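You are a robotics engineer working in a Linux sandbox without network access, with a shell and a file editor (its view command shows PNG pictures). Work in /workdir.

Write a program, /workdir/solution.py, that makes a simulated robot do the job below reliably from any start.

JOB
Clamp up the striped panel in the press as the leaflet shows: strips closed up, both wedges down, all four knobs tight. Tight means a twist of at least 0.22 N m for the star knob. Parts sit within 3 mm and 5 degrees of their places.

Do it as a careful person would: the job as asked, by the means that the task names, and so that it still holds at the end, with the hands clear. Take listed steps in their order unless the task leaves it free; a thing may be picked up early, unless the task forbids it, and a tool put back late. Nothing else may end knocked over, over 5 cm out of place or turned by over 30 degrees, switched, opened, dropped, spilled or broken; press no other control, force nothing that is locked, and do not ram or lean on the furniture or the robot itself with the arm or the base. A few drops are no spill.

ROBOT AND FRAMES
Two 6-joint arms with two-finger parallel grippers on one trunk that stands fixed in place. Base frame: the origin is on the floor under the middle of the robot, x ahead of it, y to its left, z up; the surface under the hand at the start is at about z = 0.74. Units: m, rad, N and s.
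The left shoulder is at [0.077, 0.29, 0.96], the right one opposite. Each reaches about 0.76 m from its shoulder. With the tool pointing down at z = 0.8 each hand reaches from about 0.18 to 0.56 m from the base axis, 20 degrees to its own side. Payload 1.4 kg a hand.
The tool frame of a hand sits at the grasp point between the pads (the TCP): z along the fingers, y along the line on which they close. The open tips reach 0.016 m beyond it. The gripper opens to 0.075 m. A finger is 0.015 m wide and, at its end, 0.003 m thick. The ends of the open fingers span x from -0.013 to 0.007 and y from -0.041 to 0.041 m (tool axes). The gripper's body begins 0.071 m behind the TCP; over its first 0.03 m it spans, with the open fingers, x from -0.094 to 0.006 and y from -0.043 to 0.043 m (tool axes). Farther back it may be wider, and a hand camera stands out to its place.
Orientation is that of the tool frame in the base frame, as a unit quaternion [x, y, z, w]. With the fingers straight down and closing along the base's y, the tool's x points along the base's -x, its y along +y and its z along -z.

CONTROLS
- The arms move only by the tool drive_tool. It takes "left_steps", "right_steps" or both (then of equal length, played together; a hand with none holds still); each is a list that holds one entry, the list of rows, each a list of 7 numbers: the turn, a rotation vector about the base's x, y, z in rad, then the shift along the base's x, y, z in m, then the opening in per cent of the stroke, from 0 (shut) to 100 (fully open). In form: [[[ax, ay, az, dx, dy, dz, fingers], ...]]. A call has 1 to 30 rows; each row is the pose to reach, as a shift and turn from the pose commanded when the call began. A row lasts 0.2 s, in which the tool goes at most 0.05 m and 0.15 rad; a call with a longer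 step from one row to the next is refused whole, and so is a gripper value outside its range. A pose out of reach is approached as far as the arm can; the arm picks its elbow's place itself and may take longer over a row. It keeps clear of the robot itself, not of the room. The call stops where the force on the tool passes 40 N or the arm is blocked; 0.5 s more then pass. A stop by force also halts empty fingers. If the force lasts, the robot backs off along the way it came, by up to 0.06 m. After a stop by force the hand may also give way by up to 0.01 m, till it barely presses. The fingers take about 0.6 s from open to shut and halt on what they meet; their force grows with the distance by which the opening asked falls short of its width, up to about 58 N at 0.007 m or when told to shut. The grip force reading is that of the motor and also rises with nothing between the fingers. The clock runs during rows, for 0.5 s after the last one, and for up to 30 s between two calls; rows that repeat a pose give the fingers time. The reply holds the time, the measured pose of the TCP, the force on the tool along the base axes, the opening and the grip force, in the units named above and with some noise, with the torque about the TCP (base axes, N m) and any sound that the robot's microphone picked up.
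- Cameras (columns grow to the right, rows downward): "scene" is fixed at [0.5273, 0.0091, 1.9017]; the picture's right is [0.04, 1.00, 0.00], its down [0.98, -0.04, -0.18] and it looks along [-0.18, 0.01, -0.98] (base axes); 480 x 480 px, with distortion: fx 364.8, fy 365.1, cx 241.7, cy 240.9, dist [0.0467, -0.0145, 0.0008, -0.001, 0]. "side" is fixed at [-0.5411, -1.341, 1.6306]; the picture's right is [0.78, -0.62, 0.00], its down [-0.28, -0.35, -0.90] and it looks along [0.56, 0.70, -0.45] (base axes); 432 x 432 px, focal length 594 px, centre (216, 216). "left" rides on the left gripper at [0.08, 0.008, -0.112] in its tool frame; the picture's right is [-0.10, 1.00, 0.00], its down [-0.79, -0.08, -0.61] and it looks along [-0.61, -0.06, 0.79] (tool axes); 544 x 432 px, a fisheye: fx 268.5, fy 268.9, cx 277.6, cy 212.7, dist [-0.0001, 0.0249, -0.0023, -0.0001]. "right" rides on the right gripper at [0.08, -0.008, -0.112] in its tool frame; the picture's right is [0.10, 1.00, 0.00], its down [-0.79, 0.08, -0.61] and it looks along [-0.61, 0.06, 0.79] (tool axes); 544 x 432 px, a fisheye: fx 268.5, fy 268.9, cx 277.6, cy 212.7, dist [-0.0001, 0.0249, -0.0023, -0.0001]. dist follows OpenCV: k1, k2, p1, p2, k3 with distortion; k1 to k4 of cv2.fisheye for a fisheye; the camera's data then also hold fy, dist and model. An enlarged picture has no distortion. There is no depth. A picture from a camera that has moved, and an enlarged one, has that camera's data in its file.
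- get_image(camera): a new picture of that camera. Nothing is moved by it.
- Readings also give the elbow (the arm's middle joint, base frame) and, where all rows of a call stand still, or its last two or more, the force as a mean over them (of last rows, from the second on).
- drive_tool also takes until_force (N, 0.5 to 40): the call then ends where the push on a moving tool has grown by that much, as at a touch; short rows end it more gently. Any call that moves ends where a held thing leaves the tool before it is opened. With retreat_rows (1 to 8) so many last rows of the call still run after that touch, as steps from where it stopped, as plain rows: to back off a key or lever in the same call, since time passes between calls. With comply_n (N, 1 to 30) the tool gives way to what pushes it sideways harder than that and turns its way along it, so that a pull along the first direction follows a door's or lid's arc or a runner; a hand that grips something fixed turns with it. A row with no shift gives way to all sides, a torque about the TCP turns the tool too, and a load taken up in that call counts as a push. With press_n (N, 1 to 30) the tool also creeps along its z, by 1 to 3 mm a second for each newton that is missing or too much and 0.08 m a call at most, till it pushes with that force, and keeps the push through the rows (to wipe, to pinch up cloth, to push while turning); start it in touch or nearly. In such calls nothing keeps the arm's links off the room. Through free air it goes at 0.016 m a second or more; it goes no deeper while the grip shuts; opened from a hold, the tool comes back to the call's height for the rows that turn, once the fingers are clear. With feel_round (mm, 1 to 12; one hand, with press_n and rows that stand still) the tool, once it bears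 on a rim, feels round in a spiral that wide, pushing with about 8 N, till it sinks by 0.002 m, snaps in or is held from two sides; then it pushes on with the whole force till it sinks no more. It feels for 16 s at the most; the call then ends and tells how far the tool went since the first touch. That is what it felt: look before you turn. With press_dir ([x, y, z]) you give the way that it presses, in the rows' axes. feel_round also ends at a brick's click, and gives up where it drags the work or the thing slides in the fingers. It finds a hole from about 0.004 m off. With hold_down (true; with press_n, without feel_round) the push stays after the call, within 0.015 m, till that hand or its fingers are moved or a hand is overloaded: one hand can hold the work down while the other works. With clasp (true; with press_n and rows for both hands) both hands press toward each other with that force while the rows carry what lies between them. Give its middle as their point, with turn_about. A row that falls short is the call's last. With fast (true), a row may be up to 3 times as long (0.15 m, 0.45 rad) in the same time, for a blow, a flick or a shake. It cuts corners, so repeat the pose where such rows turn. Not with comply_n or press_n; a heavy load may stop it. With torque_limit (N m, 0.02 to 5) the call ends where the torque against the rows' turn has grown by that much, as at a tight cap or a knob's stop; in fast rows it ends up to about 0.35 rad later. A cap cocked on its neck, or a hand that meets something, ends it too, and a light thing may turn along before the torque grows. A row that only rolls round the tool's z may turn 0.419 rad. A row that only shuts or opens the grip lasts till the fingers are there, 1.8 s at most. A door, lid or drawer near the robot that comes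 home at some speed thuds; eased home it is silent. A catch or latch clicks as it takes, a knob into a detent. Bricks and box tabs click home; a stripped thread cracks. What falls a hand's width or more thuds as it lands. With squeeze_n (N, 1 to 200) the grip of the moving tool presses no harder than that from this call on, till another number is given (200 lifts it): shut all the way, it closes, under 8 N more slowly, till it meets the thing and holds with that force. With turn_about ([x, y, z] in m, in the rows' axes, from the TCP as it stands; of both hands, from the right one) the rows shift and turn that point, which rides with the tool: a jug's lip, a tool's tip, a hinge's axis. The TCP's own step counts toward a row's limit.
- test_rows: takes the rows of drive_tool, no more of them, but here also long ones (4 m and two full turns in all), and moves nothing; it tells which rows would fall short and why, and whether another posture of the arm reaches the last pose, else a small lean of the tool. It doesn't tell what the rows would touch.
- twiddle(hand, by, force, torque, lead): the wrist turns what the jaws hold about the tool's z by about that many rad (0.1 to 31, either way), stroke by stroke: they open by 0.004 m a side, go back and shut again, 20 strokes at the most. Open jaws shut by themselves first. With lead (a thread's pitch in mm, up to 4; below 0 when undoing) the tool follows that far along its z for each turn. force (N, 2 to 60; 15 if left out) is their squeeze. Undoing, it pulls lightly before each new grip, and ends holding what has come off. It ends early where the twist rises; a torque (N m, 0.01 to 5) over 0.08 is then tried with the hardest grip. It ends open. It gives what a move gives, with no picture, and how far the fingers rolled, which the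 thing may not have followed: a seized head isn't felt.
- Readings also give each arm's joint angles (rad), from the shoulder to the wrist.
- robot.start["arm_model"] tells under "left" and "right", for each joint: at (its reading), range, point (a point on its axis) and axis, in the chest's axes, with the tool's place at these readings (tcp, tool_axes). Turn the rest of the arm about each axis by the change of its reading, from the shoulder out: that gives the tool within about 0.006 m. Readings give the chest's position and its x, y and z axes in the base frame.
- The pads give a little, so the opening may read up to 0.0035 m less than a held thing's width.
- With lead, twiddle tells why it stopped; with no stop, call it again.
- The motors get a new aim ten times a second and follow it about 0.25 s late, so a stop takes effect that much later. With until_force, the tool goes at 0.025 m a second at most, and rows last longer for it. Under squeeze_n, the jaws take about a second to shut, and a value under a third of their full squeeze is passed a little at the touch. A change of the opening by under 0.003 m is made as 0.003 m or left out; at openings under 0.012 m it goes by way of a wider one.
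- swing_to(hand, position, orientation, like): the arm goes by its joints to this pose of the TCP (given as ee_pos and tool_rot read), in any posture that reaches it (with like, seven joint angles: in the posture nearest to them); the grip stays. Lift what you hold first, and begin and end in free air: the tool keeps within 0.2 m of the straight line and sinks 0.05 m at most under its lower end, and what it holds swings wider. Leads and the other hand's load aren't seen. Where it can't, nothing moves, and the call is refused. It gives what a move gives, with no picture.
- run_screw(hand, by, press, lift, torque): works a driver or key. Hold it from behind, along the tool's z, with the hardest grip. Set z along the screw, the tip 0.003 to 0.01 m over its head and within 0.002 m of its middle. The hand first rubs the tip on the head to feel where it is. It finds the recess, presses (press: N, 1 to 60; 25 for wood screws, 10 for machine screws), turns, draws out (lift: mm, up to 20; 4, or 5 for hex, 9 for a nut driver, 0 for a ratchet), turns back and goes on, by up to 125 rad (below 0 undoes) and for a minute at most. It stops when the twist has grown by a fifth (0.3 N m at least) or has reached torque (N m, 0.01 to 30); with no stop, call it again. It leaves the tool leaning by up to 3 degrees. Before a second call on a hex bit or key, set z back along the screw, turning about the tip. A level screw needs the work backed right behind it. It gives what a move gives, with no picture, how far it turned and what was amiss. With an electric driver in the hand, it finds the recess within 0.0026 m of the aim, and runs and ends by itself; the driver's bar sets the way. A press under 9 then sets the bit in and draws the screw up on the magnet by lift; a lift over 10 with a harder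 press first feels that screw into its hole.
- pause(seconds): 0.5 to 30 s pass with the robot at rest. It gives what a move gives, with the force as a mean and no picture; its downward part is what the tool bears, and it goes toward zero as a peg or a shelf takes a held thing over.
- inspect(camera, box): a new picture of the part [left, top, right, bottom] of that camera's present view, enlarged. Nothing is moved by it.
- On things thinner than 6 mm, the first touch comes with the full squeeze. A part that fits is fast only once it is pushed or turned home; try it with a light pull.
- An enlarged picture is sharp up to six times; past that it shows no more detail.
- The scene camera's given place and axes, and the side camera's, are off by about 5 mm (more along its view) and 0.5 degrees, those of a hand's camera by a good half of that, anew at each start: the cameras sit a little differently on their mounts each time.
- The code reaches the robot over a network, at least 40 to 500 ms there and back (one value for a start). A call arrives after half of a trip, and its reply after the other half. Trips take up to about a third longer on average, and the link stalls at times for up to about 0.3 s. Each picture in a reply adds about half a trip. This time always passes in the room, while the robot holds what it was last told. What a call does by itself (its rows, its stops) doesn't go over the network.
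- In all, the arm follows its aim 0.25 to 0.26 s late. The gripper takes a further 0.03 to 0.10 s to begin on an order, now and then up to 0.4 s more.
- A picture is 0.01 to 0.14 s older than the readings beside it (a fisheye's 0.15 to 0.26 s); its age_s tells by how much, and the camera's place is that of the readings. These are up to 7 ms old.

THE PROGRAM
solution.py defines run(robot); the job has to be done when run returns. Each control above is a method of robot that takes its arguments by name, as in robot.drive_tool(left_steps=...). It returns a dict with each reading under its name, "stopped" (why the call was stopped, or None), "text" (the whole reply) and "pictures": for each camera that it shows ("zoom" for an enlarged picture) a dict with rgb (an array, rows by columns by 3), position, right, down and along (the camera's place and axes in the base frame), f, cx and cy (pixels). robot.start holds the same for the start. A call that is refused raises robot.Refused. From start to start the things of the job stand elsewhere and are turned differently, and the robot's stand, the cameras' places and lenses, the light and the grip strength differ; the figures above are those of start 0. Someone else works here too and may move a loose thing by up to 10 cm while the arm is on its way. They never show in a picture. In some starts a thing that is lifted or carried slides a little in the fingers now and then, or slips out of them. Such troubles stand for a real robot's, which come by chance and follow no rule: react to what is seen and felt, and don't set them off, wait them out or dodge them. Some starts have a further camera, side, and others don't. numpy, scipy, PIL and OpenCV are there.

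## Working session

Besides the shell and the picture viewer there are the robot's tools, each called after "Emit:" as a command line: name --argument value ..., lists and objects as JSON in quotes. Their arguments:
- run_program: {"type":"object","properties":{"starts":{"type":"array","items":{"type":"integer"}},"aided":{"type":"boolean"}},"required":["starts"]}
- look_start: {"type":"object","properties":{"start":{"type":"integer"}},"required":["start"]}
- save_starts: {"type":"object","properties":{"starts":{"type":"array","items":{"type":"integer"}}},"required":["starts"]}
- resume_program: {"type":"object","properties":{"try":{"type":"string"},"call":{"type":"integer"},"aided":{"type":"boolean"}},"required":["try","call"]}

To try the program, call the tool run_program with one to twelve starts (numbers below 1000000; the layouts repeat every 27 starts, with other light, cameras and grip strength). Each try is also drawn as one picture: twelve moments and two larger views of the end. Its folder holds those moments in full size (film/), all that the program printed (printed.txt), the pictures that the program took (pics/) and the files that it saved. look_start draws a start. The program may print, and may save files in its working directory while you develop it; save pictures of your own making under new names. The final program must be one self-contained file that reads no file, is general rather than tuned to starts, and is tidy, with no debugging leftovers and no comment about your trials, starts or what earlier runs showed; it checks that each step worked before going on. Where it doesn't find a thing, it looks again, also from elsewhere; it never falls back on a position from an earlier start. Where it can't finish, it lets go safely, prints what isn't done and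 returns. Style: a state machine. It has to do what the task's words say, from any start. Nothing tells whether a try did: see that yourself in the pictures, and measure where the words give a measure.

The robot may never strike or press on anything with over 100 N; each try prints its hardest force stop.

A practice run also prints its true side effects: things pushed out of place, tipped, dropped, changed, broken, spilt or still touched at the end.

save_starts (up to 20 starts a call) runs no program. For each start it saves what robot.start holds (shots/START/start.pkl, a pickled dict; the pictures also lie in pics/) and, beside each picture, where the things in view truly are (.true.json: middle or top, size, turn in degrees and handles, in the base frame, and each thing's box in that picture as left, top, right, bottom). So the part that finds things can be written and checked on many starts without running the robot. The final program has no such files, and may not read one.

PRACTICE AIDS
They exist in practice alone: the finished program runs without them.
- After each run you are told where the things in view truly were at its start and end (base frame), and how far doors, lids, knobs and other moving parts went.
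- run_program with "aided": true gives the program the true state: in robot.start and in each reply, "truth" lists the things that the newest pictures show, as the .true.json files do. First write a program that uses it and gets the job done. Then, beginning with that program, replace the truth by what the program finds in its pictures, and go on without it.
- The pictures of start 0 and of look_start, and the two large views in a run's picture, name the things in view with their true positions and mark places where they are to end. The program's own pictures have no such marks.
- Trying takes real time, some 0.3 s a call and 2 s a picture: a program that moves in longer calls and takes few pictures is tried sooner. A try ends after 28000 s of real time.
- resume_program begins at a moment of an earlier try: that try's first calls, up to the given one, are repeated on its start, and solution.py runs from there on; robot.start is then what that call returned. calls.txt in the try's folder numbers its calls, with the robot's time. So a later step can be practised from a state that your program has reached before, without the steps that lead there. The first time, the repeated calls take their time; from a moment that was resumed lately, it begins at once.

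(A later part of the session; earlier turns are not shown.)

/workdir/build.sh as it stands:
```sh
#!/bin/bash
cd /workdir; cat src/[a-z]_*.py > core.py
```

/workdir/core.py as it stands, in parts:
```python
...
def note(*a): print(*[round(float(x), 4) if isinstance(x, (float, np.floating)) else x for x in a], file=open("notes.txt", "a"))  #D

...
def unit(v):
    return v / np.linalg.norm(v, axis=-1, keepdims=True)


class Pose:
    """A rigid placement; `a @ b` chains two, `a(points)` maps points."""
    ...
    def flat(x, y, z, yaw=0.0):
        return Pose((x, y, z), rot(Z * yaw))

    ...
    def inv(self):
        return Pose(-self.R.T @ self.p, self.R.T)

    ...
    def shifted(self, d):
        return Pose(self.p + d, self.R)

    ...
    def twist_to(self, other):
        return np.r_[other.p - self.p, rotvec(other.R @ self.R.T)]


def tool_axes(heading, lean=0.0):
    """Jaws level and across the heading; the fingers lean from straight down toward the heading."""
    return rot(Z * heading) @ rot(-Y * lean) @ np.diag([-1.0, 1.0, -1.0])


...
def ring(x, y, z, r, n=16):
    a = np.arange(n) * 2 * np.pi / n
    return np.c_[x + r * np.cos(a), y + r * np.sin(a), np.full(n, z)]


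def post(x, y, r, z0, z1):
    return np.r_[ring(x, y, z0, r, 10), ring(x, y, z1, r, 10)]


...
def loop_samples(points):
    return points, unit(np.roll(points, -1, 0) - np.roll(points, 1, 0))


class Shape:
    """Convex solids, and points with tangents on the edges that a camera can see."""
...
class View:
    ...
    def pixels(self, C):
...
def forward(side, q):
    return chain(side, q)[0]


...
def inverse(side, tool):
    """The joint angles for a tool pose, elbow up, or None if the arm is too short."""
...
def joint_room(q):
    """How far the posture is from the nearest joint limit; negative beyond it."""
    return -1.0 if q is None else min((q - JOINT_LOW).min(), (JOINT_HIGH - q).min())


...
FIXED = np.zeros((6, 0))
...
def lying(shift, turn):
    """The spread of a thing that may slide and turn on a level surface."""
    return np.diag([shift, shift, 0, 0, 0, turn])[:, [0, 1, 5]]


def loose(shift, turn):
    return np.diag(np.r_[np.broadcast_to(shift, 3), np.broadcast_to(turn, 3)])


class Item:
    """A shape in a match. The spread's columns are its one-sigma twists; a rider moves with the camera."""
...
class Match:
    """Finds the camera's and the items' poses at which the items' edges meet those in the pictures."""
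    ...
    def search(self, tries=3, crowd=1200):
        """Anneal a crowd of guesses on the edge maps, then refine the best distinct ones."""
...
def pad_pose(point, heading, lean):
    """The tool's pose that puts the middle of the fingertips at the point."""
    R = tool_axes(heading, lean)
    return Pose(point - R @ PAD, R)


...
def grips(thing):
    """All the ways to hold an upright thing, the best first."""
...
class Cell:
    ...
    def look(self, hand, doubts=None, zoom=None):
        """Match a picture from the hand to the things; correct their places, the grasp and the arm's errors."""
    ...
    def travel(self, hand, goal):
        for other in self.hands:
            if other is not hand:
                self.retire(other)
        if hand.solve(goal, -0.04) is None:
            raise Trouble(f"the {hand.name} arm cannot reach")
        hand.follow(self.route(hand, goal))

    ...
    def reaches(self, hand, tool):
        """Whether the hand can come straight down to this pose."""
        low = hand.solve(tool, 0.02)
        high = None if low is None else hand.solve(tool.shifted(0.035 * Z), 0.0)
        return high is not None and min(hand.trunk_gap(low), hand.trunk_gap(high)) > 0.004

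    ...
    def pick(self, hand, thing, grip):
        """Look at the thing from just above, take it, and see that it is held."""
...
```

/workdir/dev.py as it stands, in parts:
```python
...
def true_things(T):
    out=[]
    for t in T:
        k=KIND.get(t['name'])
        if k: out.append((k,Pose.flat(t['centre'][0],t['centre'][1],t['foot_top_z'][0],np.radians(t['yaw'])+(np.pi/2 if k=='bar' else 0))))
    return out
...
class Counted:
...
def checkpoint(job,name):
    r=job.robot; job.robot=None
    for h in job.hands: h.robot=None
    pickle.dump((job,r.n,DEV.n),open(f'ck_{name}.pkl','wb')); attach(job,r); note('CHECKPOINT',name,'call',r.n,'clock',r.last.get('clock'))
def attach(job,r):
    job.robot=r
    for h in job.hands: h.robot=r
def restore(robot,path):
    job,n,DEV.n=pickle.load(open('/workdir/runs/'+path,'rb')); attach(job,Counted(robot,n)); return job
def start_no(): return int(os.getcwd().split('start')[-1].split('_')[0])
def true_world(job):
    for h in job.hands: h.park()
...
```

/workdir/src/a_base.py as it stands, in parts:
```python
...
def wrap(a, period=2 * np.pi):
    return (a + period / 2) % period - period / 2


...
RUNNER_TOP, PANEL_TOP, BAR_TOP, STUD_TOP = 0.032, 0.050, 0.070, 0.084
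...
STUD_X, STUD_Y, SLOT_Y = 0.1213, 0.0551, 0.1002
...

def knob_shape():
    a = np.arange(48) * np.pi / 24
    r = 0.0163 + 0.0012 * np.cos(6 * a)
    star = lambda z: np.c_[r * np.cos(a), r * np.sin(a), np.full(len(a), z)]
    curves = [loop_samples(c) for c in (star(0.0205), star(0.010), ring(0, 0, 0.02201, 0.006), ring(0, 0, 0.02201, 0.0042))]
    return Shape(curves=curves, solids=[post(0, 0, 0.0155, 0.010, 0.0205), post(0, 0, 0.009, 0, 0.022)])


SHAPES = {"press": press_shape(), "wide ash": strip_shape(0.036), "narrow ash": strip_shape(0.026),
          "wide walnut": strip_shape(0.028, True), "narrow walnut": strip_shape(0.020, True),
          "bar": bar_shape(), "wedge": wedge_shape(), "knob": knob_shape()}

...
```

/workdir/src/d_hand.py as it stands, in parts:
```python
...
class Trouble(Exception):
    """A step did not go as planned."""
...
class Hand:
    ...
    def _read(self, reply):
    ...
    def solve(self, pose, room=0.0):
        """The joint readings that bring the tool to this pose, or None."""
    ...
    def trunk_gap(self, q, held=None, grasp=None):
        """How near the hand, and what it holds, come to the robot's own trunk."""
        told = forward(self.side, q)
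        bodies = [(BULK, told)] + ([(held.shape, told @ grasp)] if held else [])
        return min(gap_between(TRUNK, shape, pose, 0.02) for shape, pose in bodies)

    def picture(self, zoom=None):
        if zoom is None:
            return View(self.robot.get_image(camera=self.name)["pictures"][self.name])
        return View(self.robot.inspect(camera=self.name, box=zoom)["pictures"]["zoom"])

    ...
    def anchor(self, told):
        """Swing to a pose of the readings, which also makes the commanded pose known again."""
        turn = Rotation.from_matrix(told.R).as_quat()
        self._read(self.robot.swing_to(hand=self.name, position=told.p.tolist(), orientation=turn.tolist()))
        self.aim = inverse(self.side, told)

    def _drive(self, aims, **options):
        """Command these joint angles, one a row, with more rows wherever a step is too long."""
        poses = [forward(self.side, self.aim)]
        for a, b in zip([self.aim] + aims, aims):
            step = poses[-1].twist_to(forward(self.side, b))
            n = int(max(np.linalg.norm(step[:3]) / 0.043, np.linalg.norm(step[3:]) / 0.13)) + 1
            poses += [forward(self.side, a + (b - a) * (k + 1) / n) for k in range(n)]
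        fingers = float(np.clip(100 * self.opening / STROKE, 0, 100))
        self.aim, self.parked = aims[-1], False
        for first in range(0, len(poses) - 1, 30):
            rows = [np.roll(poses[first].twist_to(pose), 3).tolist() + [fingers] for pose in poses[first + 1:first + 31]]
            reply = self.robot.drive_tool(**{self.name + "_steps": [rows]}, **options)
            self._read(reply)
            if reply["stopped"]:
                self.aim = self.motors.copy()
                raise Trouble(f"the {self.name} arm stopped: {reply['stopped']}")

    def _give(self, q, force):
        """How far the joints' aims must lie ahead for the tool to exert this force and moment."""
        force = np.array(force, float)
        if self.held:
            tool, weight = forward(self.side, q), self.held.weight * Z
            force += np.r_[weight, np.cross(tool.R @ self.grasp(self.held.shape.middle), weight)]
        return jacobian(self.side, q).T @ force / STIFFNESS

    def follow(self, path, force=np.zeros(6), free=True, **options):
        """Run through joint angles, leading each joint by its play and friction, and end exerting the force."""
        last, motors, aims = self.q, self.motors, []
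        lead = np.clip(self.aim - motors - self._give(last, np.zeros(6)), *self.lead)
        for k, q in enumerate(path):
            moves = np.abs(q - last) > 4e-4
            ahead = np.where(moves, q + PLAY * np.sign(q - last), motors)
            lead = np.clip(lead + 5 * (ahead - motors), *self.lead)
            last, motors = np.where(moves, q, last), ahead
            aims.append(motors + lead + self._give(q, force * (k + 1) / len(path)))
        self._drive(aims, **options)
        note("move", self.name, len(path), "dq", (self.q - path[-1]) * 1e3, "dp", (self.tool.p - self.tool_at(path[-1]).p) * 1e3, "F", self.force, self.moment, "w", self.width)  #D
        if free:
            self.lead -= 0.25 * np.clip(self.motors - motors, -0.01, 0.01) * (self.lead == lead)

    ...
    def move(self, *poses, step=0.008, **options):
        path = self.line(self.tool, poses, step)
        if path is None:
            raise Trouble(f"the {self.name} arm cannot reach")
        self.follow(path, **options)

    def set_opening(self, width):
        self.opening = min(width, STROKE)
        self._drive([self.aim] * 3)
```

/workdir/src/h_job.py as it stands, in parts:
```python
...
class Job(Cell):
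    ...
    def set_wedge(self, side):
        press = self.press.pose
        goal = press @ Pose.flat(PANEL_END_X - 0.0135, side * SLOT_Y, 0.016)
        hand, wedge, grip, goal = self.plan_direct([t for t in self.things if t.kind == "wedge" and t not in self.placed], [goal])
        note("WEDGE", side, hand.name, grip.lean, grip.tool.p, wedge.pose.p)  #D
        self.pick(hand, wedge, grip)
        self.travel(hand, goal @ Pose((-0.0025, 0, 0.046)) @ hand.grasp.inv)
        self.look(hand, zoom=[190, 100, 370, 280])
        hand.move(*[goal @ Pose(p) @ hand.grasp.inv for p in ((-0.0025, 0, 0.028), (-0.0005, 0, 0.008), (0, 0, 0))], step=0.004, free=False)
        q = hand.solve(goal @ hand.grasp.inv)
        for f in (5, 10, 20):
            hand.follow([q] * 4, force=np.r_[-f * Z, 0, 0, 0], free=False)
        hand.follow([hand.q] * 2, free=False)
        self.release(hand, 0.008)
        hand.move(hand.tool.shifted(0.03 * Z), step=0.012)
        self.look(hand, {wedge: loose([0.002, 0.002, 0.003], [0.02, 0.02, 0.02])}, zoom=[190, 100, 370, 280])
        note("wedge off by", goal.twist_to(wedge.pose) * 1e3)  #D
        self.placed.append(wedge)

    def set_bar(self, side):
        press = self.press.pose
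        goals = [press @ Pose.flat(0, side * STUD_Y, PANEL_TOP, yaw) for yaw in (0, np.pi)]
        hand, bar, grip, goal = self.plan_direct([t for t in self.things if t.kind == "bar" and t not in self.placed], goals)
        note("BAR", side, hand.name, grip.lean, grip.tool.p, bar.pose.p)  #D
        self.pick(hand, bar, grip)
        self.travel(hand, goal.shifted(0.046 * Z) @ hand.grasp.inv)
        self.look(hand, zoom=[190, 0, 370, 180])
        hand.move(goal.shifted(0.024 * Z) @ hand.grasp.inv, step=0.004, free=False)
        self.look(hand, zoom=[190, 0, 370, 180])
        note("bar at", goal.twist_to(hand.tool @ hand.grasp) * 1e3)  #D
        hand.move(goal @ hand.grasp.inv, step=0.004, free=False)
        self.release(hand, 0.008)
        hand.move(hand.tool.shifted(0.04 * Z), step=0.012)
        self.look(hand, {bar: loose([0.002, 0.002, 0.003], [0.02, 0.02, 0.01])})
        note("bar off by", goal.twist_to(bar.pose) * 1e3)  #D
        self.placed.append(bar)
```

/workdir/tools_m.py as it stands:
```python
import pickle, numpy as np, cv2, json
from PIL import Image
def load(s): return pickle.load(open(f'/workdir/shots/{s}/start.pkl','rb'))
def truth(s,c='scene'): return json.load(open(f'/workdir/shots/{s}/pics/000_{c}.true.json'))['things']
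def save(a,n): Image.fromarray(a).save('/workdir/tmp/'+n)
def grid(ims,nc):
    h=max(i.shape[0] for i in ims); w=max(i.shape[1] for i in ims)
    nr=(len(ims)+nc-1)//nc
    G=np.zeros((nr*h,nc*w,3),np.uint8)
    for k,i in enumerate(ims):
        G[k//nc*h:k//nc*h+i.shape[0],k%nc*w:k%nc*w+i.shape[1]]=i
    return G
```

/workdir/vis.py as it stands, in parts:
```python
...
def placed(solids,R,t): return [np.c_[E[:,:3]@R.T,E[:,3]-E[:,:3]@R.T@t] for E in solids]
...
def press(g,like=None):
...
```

```bash
cd /workdir; python - <<'EOF'
s=open('src/d_hand.py').read()
s=s.replace('''                raise Trouble(f"the {self.name} arm stopped: {reply['stopped']}")
''','''                raise Trouble(f"the {self.name} arm stopped: {reply['stopped']}")
            if "out of reach" in reply["text"]:
                self.aim = self.motors.copy()
                self.anchor(forward(self.side, self.motors))
                raise Trouble(f"the {self.name} arm fell short")
''')
s=s.replace('''        turn = Rotation.from_matrix(told.R).as_quat()
        self._read(self.robot.swing_to(hand=self.name, position=told.p.tolist(), orientation=turn.tolist()))
        self.aim = inverse(self.side, told)
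''','''        turn, aim = Rotation.from_matrix(told.R).as_quat(), inverse(self.side, told)
        try:
            self._read(self.robot.swing_to(hand=self.name, position=told.p.tolist(), orientation=turn.tolist(),
                                           like=np.insert(aim, 2, 0).tolist()))
        except self.robot.Refused as refusal:
            raise Trouble(f"the {self.name} arm cannot swing: {refusal}")
        self.aim = aim
''')
s=s.replace('''    def follow(self, path,''','''    def can_push(self, pose, force):
        q = self.solve(pose)
        if q is None:
            return False
        aim = q + self._give(q, force)
        return joint_room(aim) > -0.02 and self.trunk_gap(aim) > 0.005

    def follow(self, path,''')
open('src/d_hand.py','w').write(s)
s=open('src/h_job.py').read()
s=s.replace('''        q = hand.solve(goal @ hand.grasp.inv)
        for f in (5, 10, 20):
            hand.follow([q] * 4, force=np.r_[-f * Z, 0, 0, 0], free=False)
        hand.follow([hand.q] * 2, free=False)
''','')
s=s.replace('''    def set_bar(self, side):''','''    def drive_wedge(self, wedge):
        force = np.r_[-24 * Z, 0, 0, 0]
        top = wedge.pose((0.001, 0, 0.045))
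        poses = [Pose(top, tool_axes(heading, lean)) @ Pose((0, 0, -0.0155)) for lean in (0.05, 0.2, -0.1, 0.35) for heading in (0, -0.4, 0.4)]
        hand, tool = next((hand, tool) for tool in poses for hand in sorted(self.hands, key=lambda h: h.parked)
                          if self.reaches(hand, tool) and hand.can_push(tool, force))
        hand.opening = 0.013
        self.travel(hand, tool.shifted(0.015 * Z))
        hand.move(tool, step=0.004, free=False)
        hand.follow([hand.solve(tool)] * 10, force=force, free=False)
        hand.follow([hand.q] * 3, free=False)
        hand.opening = 0.05
        hand.move(tool.shifted(0.03 * Z), step=0.012)
        before = wedge.pose
        self.look(hand, {wedge: loose([0.001, 0.001, 0.003], [0.02, 0.02, 0.02])}, zoom=[190, 100, 370, 280])
        note("wedge driven", before.twist_to(wedge.pose) * 1e3, self.press.pose.inv(wedge.pose.p) * 1e3)  #D

    def set_bar(self, side):''')
open('src/h_job.py','w').write(s)
EOF
./build.sh; cat > solution.py <<'EOF'
import sys; sys.path.insert(0,'/workdir')
from dev import *
def run(robot):
    job=restore(robot,'017_start2/ck_w-1.pkl')
    job.set_wedge(1)
    for w in job.placed[-2:][::-1]: job.drive_wedge(w)
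    checkpoint(job,'w1')
    for s in (-1,1): job.set_bar(s); checkpoint(job,f'b{s}')
    h=job.hands[1]; k=[t for t in job.things if t.kind=='knob'][1]; log=[]
    h.opening=.075
    for head,lean,up in ((0,-.2,.02),(0,.3,.02),(-1.,.6,.02),(0.9,.9,.025),(0,0.8,.02)):
        P=pad_pose(k.pose((0,0,.022+up)),head,lean)
        P=P.shifted(-0.02*unit(P.R[:,0]*[1,1,0]))
        try: job.travel(h,P)
        except Trouble as e: note(e); continue
        time.sleep(.3); v=h.picture(); u=v.pixels((h.tool@h.mount).inv(k.middle))
        z=h.picture([int(u[0]-50),int(u[1]-50),int(u[0]+50),int(u[1]+50)]); log.append((h.tool@h.mount,k.pose,v,z))
    pickle.dump(log,open('log.pkl','wb'))
    checkpoint(job,'k')
EOF
```

```text
(no output)
```

Emit:
resume_program --try "017_start2" --call 177 --aided true

```text
start 2: the program ran to its end; ended at 448 s after 69 calls; force stops 0; side effects: none; picture: runs/018_start2/film.png
truly, at the start (base frame, m): wide ash strip middle [0.427, 0.334, 0.749], turned -7.0 degrees; narrow walnut strip middle [0.217, 0.394, 0.749], turned 92.0 degrees; narrow ash strip middle [0.351, -0.216, 0.749], turned 5.0 degrees; wide walnut strip middle [0.46, -0.285, 0.749], turned 1.0 degrees; narrow ash strip middle [0.378, 0.246, 0.749], turned -4.0 degrees; narrow walnut strip middle [0.475, 0.172, 0.749], turned -6.0 degrees; wide ash strip middle [0.468, 0.44, 0.749], turned 178.0 degrees; press wedge middle [0.556, -0.213, 0.763], turned 5.0 degrees; oak clamping bar middle [0.357, -0.341, 0.75], turned -93.0 degrees; press wedge middle [0.613, -0.387, 0.763], turned -123.0 degrees; oak clamping bar middle [0.385, -0.394, 0.75], turned -90.0 degrees; star knob middle [0.402, -0.547, 0.751], turned -29.0 degrees; star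 knob middle [0.367, -0.466, 0.751], turned 111.0 degrees; star knob middle [0.265, -0.526, 0.751], turned -79.0 degrees; star knob middle [0.607, -0.455, 0.751], turned 117.0 degrees
truly, at the end (base frame, m): wide ash strip middle [0.505, -0.02, 0.781], turned -90.0 degrees; narrow walnut strip middle [0.378, -0.021, 0.781], turned -90.0 degrees; narrow ash strip middle [0.454, -0.021, 0.781], turned 90.0 degrees; wide walnut strip middle [0.427, -0.019, 0.781], turned 90.0 degrees; narrow ash strip middle [0.401, -0.019, 0.781], turned -90.0 degrees; narrow walnut strip middle [0.477, -0.021, 0.781], turned -90.0 degrees; wide ash strip middle [0.35, -0.021, 0.781], turned 90.0 degrees; press wedge middle [0.318, -0.12, 0.775], turned -90.0 degrees; oak clamping bar middle [0.414, -0.073, 0.822], turned -90.0 degrees; press wedge middle [0.318, 0.079, 0.777], turned -90.0 degrees; oak clamping bar middle [0.415, 0.034, 0.8], turned -90.0 degrees; star knob middle [0.402, -0.547, 0.751], turned -29.0 degrees; star knob middle [0.367, -0.466, 0.751], turned 111.0 degrees; star knob middle [0.265, -0.526, 0.751], turned -79.0 degrees; star knob middle [0.607, -0.455, 0.751], turned 117.0 degrees; model divider middle [0.295, -0.623, 0.8], turned -90.0 degrees
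```

```bash
cd /workdir; cat runs/018_start2/notes.txt | cut -c1-170 | grep -v "pic "
```

```text
WEDGE 1 right 0.45 [-0.    0.    0.05] [ 0.61 -0.39  0.74]
move right 17 dq [-4.14 -3.44 -6.1   8.6  -0.81 -0.47] dp [-0.31 -2.17  3.23] F [0.2 0.7 1.1] [ 0.06  0.05 -0.03] w 0.046
look right agree 0.6753 cam [-0.16  0.12 -0.55  0.78  0.82 -0.1 ] [('wedge', 117, 0.85), ('knob', 107, 0.46)]
move right 6 dq [-1.3   2.66 -6.45  4.25 -1.48  4.68] dp [ 0.46 -0.35  0.26] F [-2.8  0.5  1. ] [-0.03  0.09 -0.01] w 0.046
gripped wedge 0.029 0.03 off [-0.47  0.31  0.05]
move right 26 dq [ 1.86  4.81  4.14 -8.49 -2.4  -0.7 ] dp [-0.92  0.82 -3.04] F [ 0.8 -0.4  0.8] [-0.04  0.09  0.01] w 0.029
look right agree 0.9034 cam [-0.6   0.78  0.27 -0.81  0.1   1.13] [('press', 680, 0.86), ('wide ash', 108, 0.99), ('narrow walnut', 105, 0.93), ('narrow ash', 117, 0.98),
  grasp change [ -1.78   0.2    0.78  -2.78 -38.18  -1.3 ]
move right 13 dq [  3.35 -13.7   -8.3   20.94   2.02  -3.12] dp [-1.14  0.44  7.62] F [-0.2  0.   4.2] [-0.11 -0.1   0.  ] w 0.029
move right 3 dq [-1.27  5.24 -6.49  4.24 -2.03 -1.13] dp [ 0.43  0.17 -0.73] F [-3.1 -3.8 -1.6] [ 0.04 -0.06 -0.02] w 0.037
look right agree 0.9041 cam [ 0.32 -0.55 -0.13  0.07  0.74 -0.33] [('press', 672, 0.86), ('wide ash', 102, 0.99), ('narrow walnut', 126, 0.98), ('narrow ash', 112, 1.0), 
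wedge off by [-3.2   0.34  4.76  6.42  3.55 -6.52]
move right 7 dq [ 2.37 -7.26  7.41 -9.27  2.45  4.06] dp [0.03 1.37 1.25] F [-1.2 -1.4  2. ] [-0.05  0.02 -0.02] w 0.013
move right 5 dq [ 1.7  -2.43  2.71 -6.57  2.45  3.69] dp [0.35 1.25 0.25] F [0.6 3.3 2.1] [-0.05  0.   -0.05] w 0.013
move right 10 dq [  1.7   19.43  -0.62 -11.93   3.72  -0.18] dp [ 0.08  0.24 -8.81] F [ 0.5  2.2 20.4] [-0.06  0.1  -0.1 ] w 0.013
move right 3 dq [-1.62 -0.81 -5.42  2.77 -1.25  0.  ] dp [1.08 0.55 1.67] F [-5.9 -6.7  2.2] [ 0.05 -0.02 -0.01] w 0.013
move right 4 dq [-0.52 -2.32  7.21 -7.46 -0.64 -2.63] dp [ 0.19 -0.1  -0.76] F [-0.3 -2.7 -2.9] [ 0.01 -0.06  0.  ] w 0.05
look right agree 0.8722 cam [ 0.66 -0.06 -0.06  1.87 -1.66  0.59] [('press', 633, 0.89), ('wide ash', 72, 0.75), ('narrow walnut', 120, 0.89), ('narrow ash', 91, 0.99), (
wedge driven [0. 0. 0. 0. 0. 0.] [-100.2   100.54   20.76]
move right 12 dq [  0.21   9.8  -10.15   6.19  -2.97  -5.67] dp [ 0.56  0.73 -0.79] F [-0.4  0.6  0.5] [-0.05  0.   -0.01] w 0.013
move right 4 dq [ -1.96   4.88 -14.7   16.88  -1.45  -2.31] dp [0.94 0.04 1.72] F [0.1 0.8 4.3] [0.01 0.05 0.01] w 0.013
move right 10 dq [ -1.46  -0.22   7.85 -12.52   5.73  -1.05] dp [ 0.8  -1.22 -1.8 ] F [ 1.7  0.  19.4] [0.06 0.19 0.  ] w 0.013
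move right 3 dq [ 0.   -2.24  0.   -0.04  0.    0.  ] dp [0.28 0.18 0.67] F [-0.7 -1.8  4.7] [0.03 0.01 0.02] w 0.013
move right 3 dq [-0.9  -1.52 -1.59  1.41 -0.67 -0.49] dp [0.44 0.05 0.82] F [-1.3 -0.7 -2.6] [ 0.02 -0.04  0.03] w 0.05
look right agree 0.8703 cam [-0.04 -0.37 -0.49 -0.43 -1.3  -1.93] [('press', 653, 0.86), ('wide ash', 42, 0.87), ('narrow walnut', 115, 0.97), ('narrow ash', 86, 0.97), (
wedge driven [-0.23  0.11 -0.81  2.48 -2.36 -5.39] [ -97.76 -100.64   14.03]
CHECKPOINT w1 call 203 clock 376.1
BAR -1 right 0.15 [-0.05  0.    0.02] [ 0.36 -0.34  0.74]
move right 11 dq [-0.22  8.33  0.2  -1.42 -1.61 -2.04] dp [-1.06  0.27 -1.97] F [-2.   1.7  1.4] [-0.09  0.05 -0.09] w 0.042
look right agree 0.7395 cam [-0.07 -0.04 -0.16 -0.14  0.31 -0.36] [('press', 575, 0.72), ('narrow walnut', 49, 1.0), ('narrow ash', 58, 0.98), ('wide ash', 35, 0.89), ('w
move right 5 dq [ 1.68  4.96 -2.63  5.06  3.65 -1.17] dp [-1.04 -0.09 -0.73] F [0.1 0.3 2.2] [0.02 0.06 0.01] w 0.042
gripped bar 0.0257 0.026 off [2.31 0.05 1.07]
move right 14 dq [-0.03 -1.84 -6.5   3.21 -3.08  2.22] dp [0.98 1.41 2.21] F [1.4 0.8 0.4] [0.01 0.12 0.05] w 0.0257
look right agree 0.8646 cam [-0.59 -0.23 -0.39  0.16  0.78 -0.05] [('press', 548, 0.84), ('wide ash', 50, 0.92), ('narrow walnut', 108, 0.99), ('narrow ash', 83, 0.98), (
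  grasp change [-0.57 -0.22  0.58  5.17 -5.96 -0.53]
move right 6 dq [  2.28 -12.86  -5.09  10.83   0.56  -3.54] dp [0.09 0.89 5.84] F [-0.3  1.1  3.9] [-0.07 -0.32 -0.04] w 0.0257
look right agree 0.8114 cam [ 0.26  0.08  0.03  0.29 -1.38 -0.53] [('press', 548, 0.79), ('wide ash', 45, 0.96), ('narrow walnut', 111, 0.73), ('narrow ash', 73, 0.99), (
  grasp change [-0.16 -0.02 -0.59  5.86 -7.25 -1.36]
bar at [  0.84   1.3   31.13  -2.73 -14.9    5.68]
move right 8 dq [  5.66 -34.42 -17.62  44.19   3.92  -1.3 ] dp [-0.55  1.52 16.49] F [-3.2  0.1  8.9] [-0.1  -0.47  0.05] w 0.0257
move right 4 dq [-0.09  3.74 -4.86  3.06  0.08  2.13] dp [ 0.43  0.33 -0.21] F [-1.3 -0.5 -2.8] [ 0.09 -0.1  -0.02] w 0.0338
look right agree 0.8829 cam [ 0.22  0.1  -0.24 -0.38  0.02 -0.79] [('press', 531, 0.86), ('wide ash', 57, 0.98), ('narrow walnut', 114, 0.89), ('narrow ash', 89, 0.99), (
bar off by [ -0.13   1.57  20.23   1.09 -61.03   8.21]
CHECKPOINT b-1 call 217 clock 398.5
BAR 1 right 0.15 [-0.05  0.    0.02] [ 0.38 -0.39  0.74]
move right 14 dq [-1.77  8.35 -1.97  2.38 -0.84 -3.99] dp [-1.2 -0.2 -1.9] F [-0.9  0.3  1.4] [-0.01  0.07 -0.03] w 0.0418
look right agree 0.6243 cam [ 0.11 -0.05 -0.39  0.09 -1.23 -0.51] [('press', 475, 0.72), ('bar', 101, 0.23), ('bar', 173, 0.9), ('knob', 105, 0.46), ('knob', 109, 0.38), 
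move right 5 dq [-0.94  0.38  5.46 -3.74  1.02 -2.87] dp [-1.61 -0.09 -0.96] F [0.2 0.3 1.8] [0.07 0.06 0.03] w 0.0418
gripped bar 0.0257 0.026 off [ 1.71 -0.03  0.72]
move right 21 dq [  1.04  -5.73   6.22 -11.27  -0.34  -1.89] dp [0.68 1.39 0.93] F [-0.2 -0.5  0.5] [-0.04  0.06  0.01] w 0.0257
look right agree 0.8318 cam [-1.69  0.79  0.1   0.38  1.68  4.11] [('press', 472, 0.74), ('wide ash', 39, 0.97), ('narrow walnut', 84, 0.98), ('narrow ash', 57, 0.93), ('
  grasp change [-0.84 -0.11  0.59 -0.16 -3.69  1.1 ]
move right 6 dq [ 1.86  0.11 -0.4   2.63 -0.17 -0.43] dp [-1.02  0.19  0.06] F [-3.8 -3.5 -0.2] [-0.06  0.09  0.07] w 0.0257
look right agree 0.7376 cam [ 0.77 -0.53  0.05 -0.07 -0.39 -1.21] [('press', 451, 0.61), ('wide ash', 32, 0.94), ('narrow walnut', 84, 0.76), ('narrow ash', 43, 0.93), ('
  grasp change [ 0.04  0.11 -0.07 -4.56  0.89  0.44]
bar at [ 0.1  -0.68 24.19  2.72  1.92  0.35]
move right 7 dq [-2.37 -7.04  6.38 -3.23 -3.57  1.17] dp [ 0.21 -0.4   1.62] F [ 0.2 -0.7 -0.5] [-0.03  0.11  0.03] w 0.0257
move right 4 dq [ 0.73  0.47  7.18 -3.2   0.07  0.7 ] dp [-1.15 -0.73 -1.96] F [-2.8 -3.  -2.9] [ 0.08 -0.02  0.03] w 0.0338
look right agree 0.8368 cam [ 0.55  0.2   0.29  0.13 -1.18 -0.22] [('press', 483, 0.78), ('wide ash', 40, 0.98), ('narrow walnut', 90, 0.92), ('narrow ash', 56, 0.95), ('
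bar off by [-0.47 -0.62  0.51  6.63  8.2  -1.23]
CHECKPOINT b1 call 231 clock 421.3
move right 27 dq [ 0.78 -5.83 11.25 -6.45  3.5  -1.85] dp [-1.3   0.13 -0.01] F [-3.5  1.3  1.8] [-0.01  0.08  0.  ] w 0.075
move right 9 dq [-1.87 -2.28  0.45 -2.47 -0.96  0.07] dp [ 0.47 -0.83  0.75] F [ 1.  -0.5  1.8] [-0.02  0.07 -0.03] w 0.075
move right 12 dq [-1.19 11.85 -2.65  0.15  0.63  2.08] dp [-1.05 -0.02 -3.4 ] F [-3.   0.   1.4] [ 0.03 -0.03  0.06] w 0.075
move right 28 dq [ 3.78 -1.93 -0.2   3.31  3.28  6.92] dp [-0.21  1.27  0.37] F [ 0.4 -1.   1.9] [ 0.01  0.1  -0.02] w 0.075
move right 15 dq [ 0.73  6.53  0.82 -1.69  3.06  5.54] dp [-0.99  0.67 -2.32] F [ 0.4 -0.3  2.8] [ 0.09  0.09 -0.01] w 0.075
CHECKPOINT k call 246 clock 447.3
```

```bash
cd /workdir; cat > tmp/k7.py <<'EOF'
import sys,re; sys.path.insert(0,'/workdir')
from dev import *
L=pickle.load(open('runs/018_start2/log.pkl','rb'))
ims=[cv2.resize(z.rgb,(400,400)) for c,k,v,z in L]
a=cv2.imread('runs/018_start2/m043.jpg')[...,::-1]
print(a.shape,[z.rgb.shape for *_,z in L])
import glob; print(sorted(glob.glob('runs/018_start2/m*')))
ims.append(cv2.resize(a[:864,:1088],(400,318)))
save(grid(ims,3),'a.png')
EOF
python tmp/k7.py
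```

```text
(864, 1088, 3) [(544, 544, 3), (544, 544, 3), (544, 544, 3), (544, 544, 3), (544, 544, 3)]
['runs/018_start2/m038.jpg', 'runs/018_start2/m039.jpg', 'runs/018_start2/m040.jpg', 'runs/018_start2/m041.jpg', 'runs/018_start2/m042.jpg', 'runs/018_start2/m043.jpg', 'runs/018_start2/m044.jpg', 'runs/018_start2/m045.jpg', 'runs/018_start2/m046.jpg', 'runs/018_start2/m047.jpg', 'runs/018_start2/m048.jpg', 'runs/018_start2/m049.jpg', 'runs/018_start2/m050.jpg']
```

View /workdir/tmp/a.png

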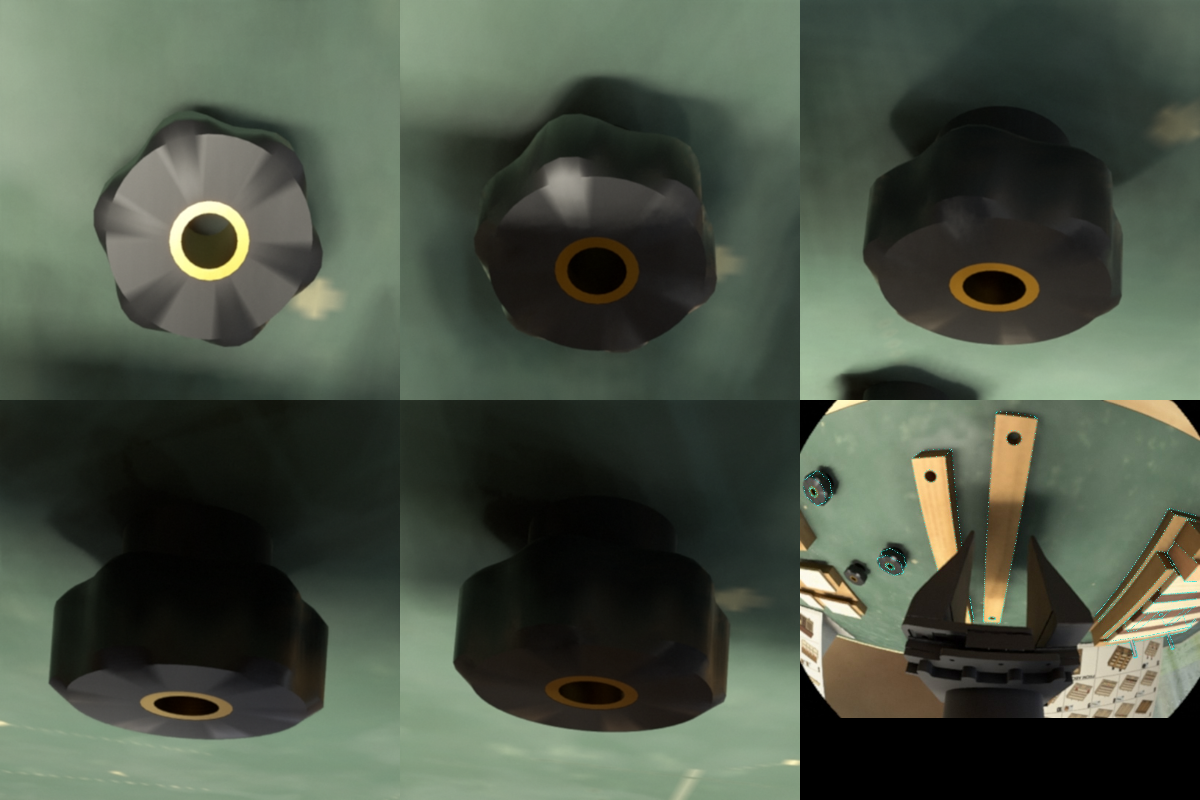

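```bash
cd /workdir; cat > tmp/k8.py <<'EOF'
import sys,re; sys.path.insert(0,'/workdir')
from dev import *
L=pickle.load(open('runs/018_start2/log.pkl','rb'))
def shape(r0,amp,rt,z1,z0,rh,ro,ri,ph):
    a=np.arange(60)*np.pi/30; r=r0+amp*np.cos(6*(a-ph))
    star=lambda z: np.c_[r*np.cos(a),r*np.sin(a),np.full(len(a),z)]
    return [star(z1),star(z0),ring(0,0,.022,rt,60),ring(0,0,.022,ro,30),ring(0,0,.022,ri,30),ring(0,0,0,rh,40)]
P=eval(sys.argv[1]); ims=[]
for c,k,v,z in L:
    # zoom view has its own axes
    cam=c@v.given.inv@z.given
    rings=Shape(curves=[loop_samples(x) for x in shape(*P)[3:5]],solids=[post(0,0,.009,0,.0215)])
    it=Item(rings,k,lying(.002,0)[:,:2]); m=Match([z],cam,FIXED,[it]).search(); 
    print(it.agree,k.twist_to(it.pose)*1e3, np.abs(v.given.twist_to(z.given)).max())
    im=np.uint8(np.clip((z.rgb/255.)**.45*300,0,255)); im=cv2.resize(im,None,fx=1,fy=1)
    for cv,col in zip(shape(*P),[(255,0,0),(0,255,255),(255,255,0),(0,0,255),(0,0,255),(255,0,255)]):
        for u,w in z.pixels((cam.inv@it.pose)(cv)): cv2.circle(im,(int(round(u)),int(round(w))),1,col,-1)
    ims.append(im[90:500,50:480])
save(grid(ims,3),'a.png')
EOF
python tmp/k8.py "(.0163,.0012,.015,.0205,.009,.0095,.0058,.004,0)"
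```

```text
0.31666666666666665 [1.95 1.18 0.   0.   0.   0.  ] 4.5303074901101065e-05
0.31666666666666665 [0.83 0.05 0.   0.   0.   0.  ] 4.0384663935989525e-05
0.38333333333333336 [ 0.53 -0.65  0.    0.    0.    0.  ] 3.8147146505302795e-05
0.4166666666666667 [1.7  1.28 0.   0.   0.   0.  ] 9.126100551353461e-05
0.55 [-0.88 -0.23  0.    0.    0.    0.  ] 9.999999999998899e-05
```

View /workdir/tmp/a.png

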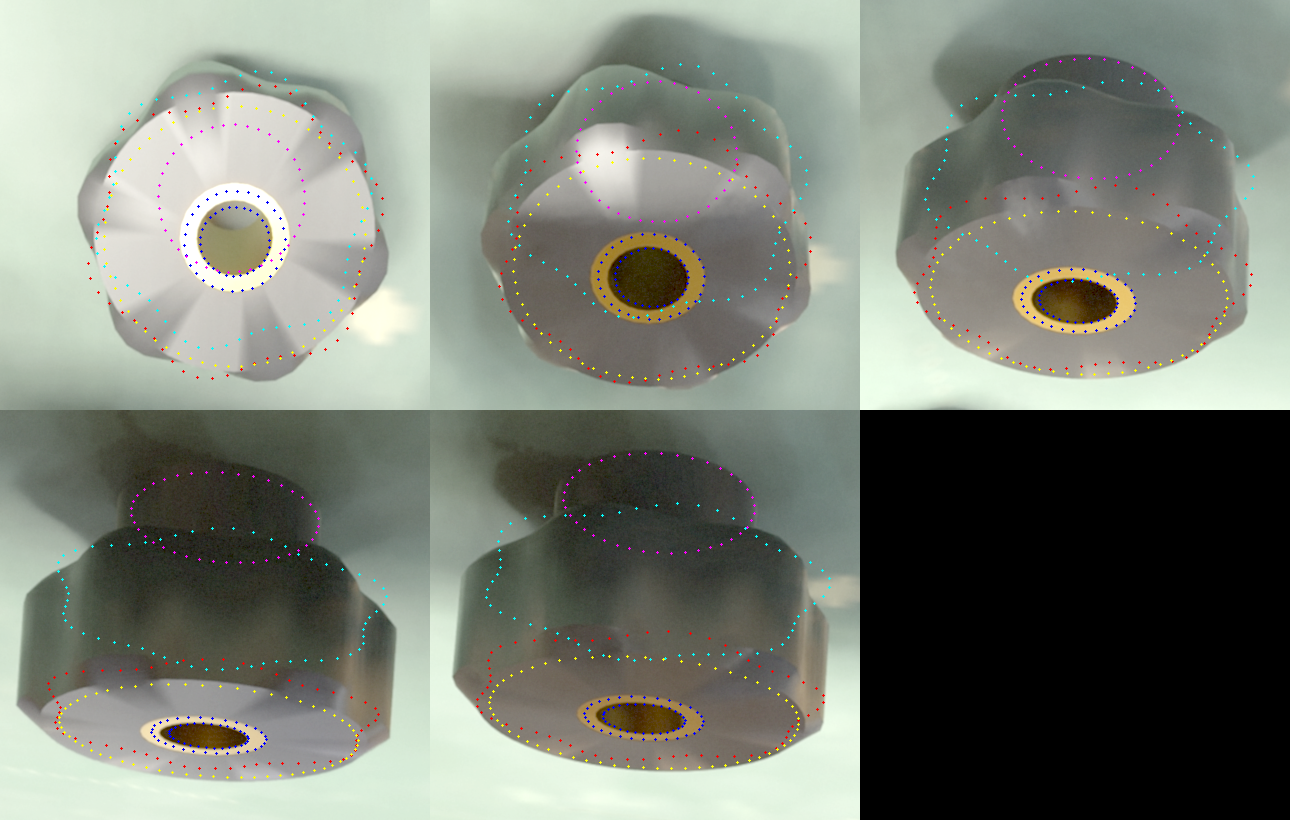

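```bash
cd /workdir; cat > tmp/k9.py <<'EOF'
import sys,re; sys.path.insert(0,'/workdir')
from dev import *
from scipy.optimize import minimize
L=pickle.load(open('runs/018_start2/log.pkl','rb'))
def shape(r0,amp,rt,z1,z0,rh,ro,ri,ph):
    a=np.arange(72)*np.pi/36; r=r0+amp*np.cos(6*(a-ph))
    star=lambda z: np.c_[r*np.cos(a),r*np.sin(a),np.full(len(a),z)]
    return [star(z1),star(z0),ring(0,0,.022,rt,60),ring(0,0,.022,ro,30),ring(0,0,.022,ri,30),ring(0,0,0,rh,40)]
V=[]
for c,k,v,z in L:
    cam=c@v.given.inv@z.given; k=Pose.flat(*k.p,np.radians(111))
    rings=Shape(curves=[loop_samples(x) for x in shape(.0172,.0012,.016,.02,.009,.01,.0064,.00425,0)[3:5]],solids=[post(0,0,.009,0,.0215)])
    it=Item(rings,k,lying(.002,0)[:,:2]); m=Match([z],cam,FIXED,[it]).search(); print(it.agree)
    V.append((z,cam.inv@it.pose,np.float32(np.log(z.rgb+6.))))
def cost(x,sig,cache={}):
    P=np.r_[x[:8]*1e-3,x[8]/20]; tot=0
    for n,(z,loc,im) in enumerate(V):
        if (n,sig) not in cache:
            b=cv2.GaussianBlur(im,(0,0),sig); cache[n,sig]=np.sqrt(np.sqrt((cv2.Sobel(b,-1,1,0)**2+cv2.Sobel(b,-1,0,1)**2).sum(2)))
        g=cache[n,sig]; eye=loc.inv.p
        for j,cv in enumerate(shape(*P)):
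            if j in(1,5): cv=cv[(unit(cv[:,:2])@unit(eye[:2]))>.3] if (n>=2 or j==1) else cv[:0]
            if len(cv):
                uv=np.float32(z.pixels(loc(cv+np.r_[x[9+2*n:11+2*n]*1e-3,0]))); tot+=cv2.remap(g,uv[:,:1],uv[:,1:],cv2.INTER_LINEAR).mean()
    return -tot
best=None
for ph in np.arange(6)*np.pi/18*20:
    x=np.r_[17.2,1.2,16,20.3,9,10,6.4,4.25,ph,np.zeros(10)]; c=cost(x,3)
    if best is None or c<best[0]: best=(c,x)
x=best[1]
for sig in (3,1.5): x=minimize(cost,x,args=(sig,),method='Powell',bounds=[(v-1.5,v+1.5) for v in x],options=dict(maxiter=6)).x; print(x, np.degrees(x[8]/20))
ims=[]
for n,(z,loc,_) in enumerate(V):
    im=np.uint8(np.clip((z.rgb/255.)**.45*300,0,255))
    for cv,col in zip(shape(*np.r_[x[:8]*1e-3,x[8]/20]),[(255,0,0),(0,255,255),(255,255,0),(0,0,255),(0,0,255),(255,0,255)]):
        for u,w in z.pixels(loc(cv+np.r_[x[9+2*n:11+2*n]*1e-3,0])): cv2.circle(im,(int(round(u)),int(round(w))),1,col,-1)
    ims.append(im[110:490,50:470])
save(grid([ims[0],ims[2],ims[3]],3),'a.png')
EOF
python tmp/k9.py
```

```text
0.5
0.4666666666666667
0.5166666666666667
0.9
0.55
[16.85  0.95 16.1  21.8   9.45 10.17  6.2   4.29 11.06  0.16  0.01 -0.14  0.06 -0.08  0.03 -0.18  0.41 -0.04 -0.15] 31.698442468002963
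[16.46  0.53 16.11 21.88  9.03 10.08  6.24  4.31 11.54  0.13 -0.04 -0.11  0.07 -0.01  0.05  0.01  0.06  0.02 -0.12] 33.05525299684843
```

View /workdir/tmp/a.png

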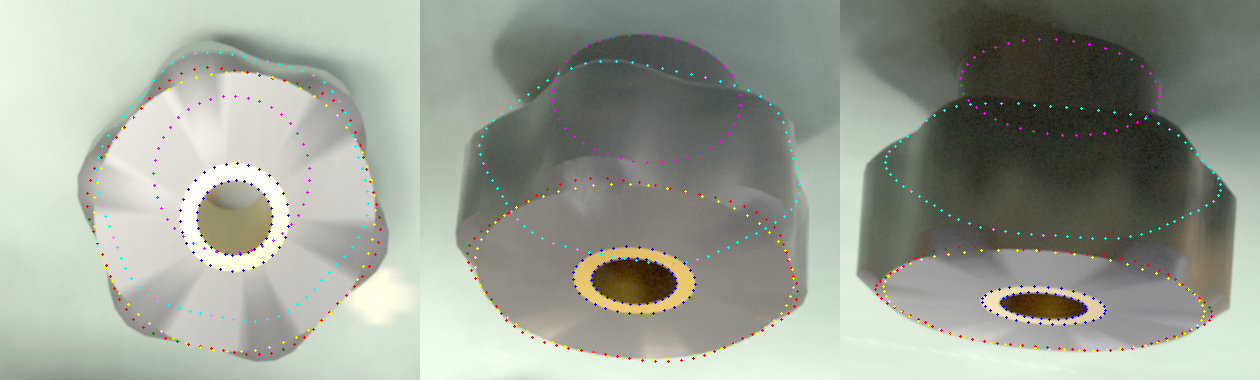

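```bash
cd /workdir; python - <<'EOF'
s=open('src/a_base.py').read()
a=s.index('def knob_shape():'); b=s.index('SHAPES = {')
s=s[:a]+'''def knob_shape():
    """A lobe points along x."""
    a = np.arange(42) * np.pi / 21
    r = 0.0175 + 0.0013 * np.cos(6 * a)
    stars = [np.c_[r * np.cos(a), r * np.sin(a), np.full(len(a), z)] for z in (0.0105, 0.0203)]
    rings = [ring(0, 0, 0.02201, r, n) for r, n in ((0.0161, 30), (0.00624, 24), (0.0043, 20))]
    return Shape(curves=[loop_samples(c) for c in stars + rings],
                 solids=[post(0, 0, 0.0165, 0.0105, 0.0219), post(0, 0, 0.010, 0, 0.0105)])


'''+s[b:]
open('src/a_base.py','w').write(s)
s=open('src/d_hand.py').read()
s=s.replace("def follow(self, path, force=np.zeros(6), free=True, **options):","def follow(self, path, force=np.zeros(6), learn=0.25, **options):")
s=s.replace('''        if free:
            self.lead -= 0.25 * np.clip''','''        self.lead -= learn * np.clip''')
s=s.replace('''    def set_opening(self''','''    def settle(self, pose, points, tolerance=0.0004):
        """Creep until these points of the tool's frame are, seen from above, where the pose puts them."""
        goal = self.solve(pose, -0.04)
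        for _ in range(7):
            miss = self.tool(points) - pose(points)
            note("  settle", (miss * 1e3).ravel())  #D
            if np.linalg.norm(miss * [1, 1, 0.3], axis=1).max() < tolerance:
                return
            self.follow([goal] * 2, learn=0.8)

    def set_opening(self''')
open('src/d_hand.py','w').write(s)
s=open('src/h_job.py').read()
s=s.replace('free=False','learn=0')
open('src/h_job.py','w').write(s)
s=open('dev.py').read()
s=s.replace("(np.pi/2 if k=='bar' else 0)","(np.pi/2 if k=='bar' else np.pi/6 if k=='knob' else 0)")
s=s.replace("attach(job,Counted(robot,n)); return job","attach(job,Counted(robot,n))\n    for t in job.things: t.shape=SHAPES[t.kind]\n    return job")
open('dev.py','w').write(s)
EOF
./build.sh; cat > solution.py <<'EOF'
import sys; sys.path.insert(0,'/workdir')
from dev import *
def run(robot):
    job=restore(robot,'018_start2/ck_b1.pkl')
    T=job.robot.get_image(camera='scene')['truth']
    job.placed[-2].pose=job.placed[-2].pose
    ks=[t for t in job.things if t.kind=='knob']
    for t in ks:
        for k,p in true_things(T):
            if k=='knob' and np.linalg.norm(p.p-t.pose.p)<.01: t.pose=p
    h=job.hands[1]; k=ks[1]
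    g=min([g for g in grips(k) if g.lean==0 and abs(wrap(Pose(R=g.tool.R).yaw,np.pi/3))<.12], key=lambda g:abs(wrap((k.pose@g.tool).yaw-np.pi)))
    g.width=.034
    job.pick(h,k,g)
    stud=job.press.pose((-STUD_X,STUD_Y,STUD_TOP))
    goal=Pose.flat(*stud,k.pose.yaw+.8)
    job.travel(h,goal.shifted(.012*Z)@h.grasp.inv)
    job.look(h,zoom=[200,110,360,270])
    pts=h.grasp([[0,0,0]])
    h.move(goal.shifted(.004*Z)@h.grasp.inv,step=.003)
    h.settle(goal.shifted(.003*Z)@h.grasp.inv,pts)
    job.look(h,zoom=[200,110,360,270])
    h.settle(goal.shifted(.003*Z)@h.grasp.inv,pts)
    checkpoint(job,'over')
    for z in (0,-.002,-.004,-.006,-.008):
        h.move(goal.shifted(z*Z)@h.grasp.inv,step=.002,learn=0); note('knob at',goal.twist_to(h.tool@h.grasp)*1e3)
    job.look(h,zoom=[200,110,360,270]); note('knob at',goal.twist_to(h.tool@h.grasp)*1e3)
    checkpoint(job,'on')
EOF
```

```text
(no output)
```

Emit:
resume_program --try "018_start2" --call 231 --aided true

```text
start 2: the program ran to its end; ended at 462 s after 31 calls; force stops 0; side effects: press knob is still touched; picture: runs/019_start2/film.png
truly, at the start (base frame, m): wide ash strip middle [0.427, 0.334, 0.749], turned -7.0 degrees; narrow walnut strip middle [0.217, 0.394, 0.749], turned 92.0 degrees; narrow ash strip middle [0.351, -0.216, 0.749], turned 5.0 degrees; wide walnut strip middle [0.46, -0.285, 0.749], turned 1.0 degrees; narrow ash strip middle [0.378, 0.246, 0.749], turned -4.0 degrees; narrow walnut strip middle [0.475, 0.172, 0.749], turned -6.0 degrees; wide ash strip middle [0.468, 0.44, 0.749], turned 178.0 degrees; press wedge middle [0.556, -0.213, 0.763], turned 5.0 degrees; oak clamping bar middle [0.357, -0.341, 0.75], turned -93.0 degrees; press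 wedge middle [0.613, -0.387, 0.763], turned -123.0 degrees; oak clamping bar middle [0.385, -0.394, 0.75], turned -90.0 degrees; star knob middle [0.402, -0.547, 0.751], turned -29.0 degrees; star knob middle [0.367, -0.466, 0.751], turned 111.0 degrees; star knob middle [0.265, -0.526, 0.751], turned -79.0 degrees; star knob middle [0.607, -0.455, 0.751], turned 117.0 degrees
truly, at the end (base frame, m): wide ash strip middle [0.505, -0.02, 0.781], turned -90.0 degrees; narrow walnut strip middle [0.378, -0.021, 0.781], turned -90.0 degrees; narrow ash strip middle [0.454, -0.021, 0.781], turned 90.0 degrees; wide walnut strip middle [0.427, -0.019, 0.781], turned 90.0 degrees; narrow ash strip middle [0.401, -0.019, 0.781], turned -90.0 degrees; narrow walnut strip middle [0.477, -0.021, 0.781], turned -90.0 degrees; wide ash strip middle [0.35, -0.021, 0.781], turned 90.0 degrees; press wedge middle [0.318, -0.12, 0.775], turned -90.0 degrees; oak clamping bar middle [0.414, -0.073, 0.822], turned -90.0 degrees; press wedge middle [0.318, 0.079, 0.777], turned -90.0 degrees; oak clamping bar middle [0.415, 0.034, 0.8], turned -90.0 degrees; star knob middle [0.402, -0.547, 0.751], turned -29.0 degrees; star knob middle [0.296, 0.035, 0.834], turned 157.0 degrees; star knob middle [0.265, -0.526, 0.751], turned -79.0 degrees; star knob middle [0.607, -0.455, 0.751], turned 117.0 degrees
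```

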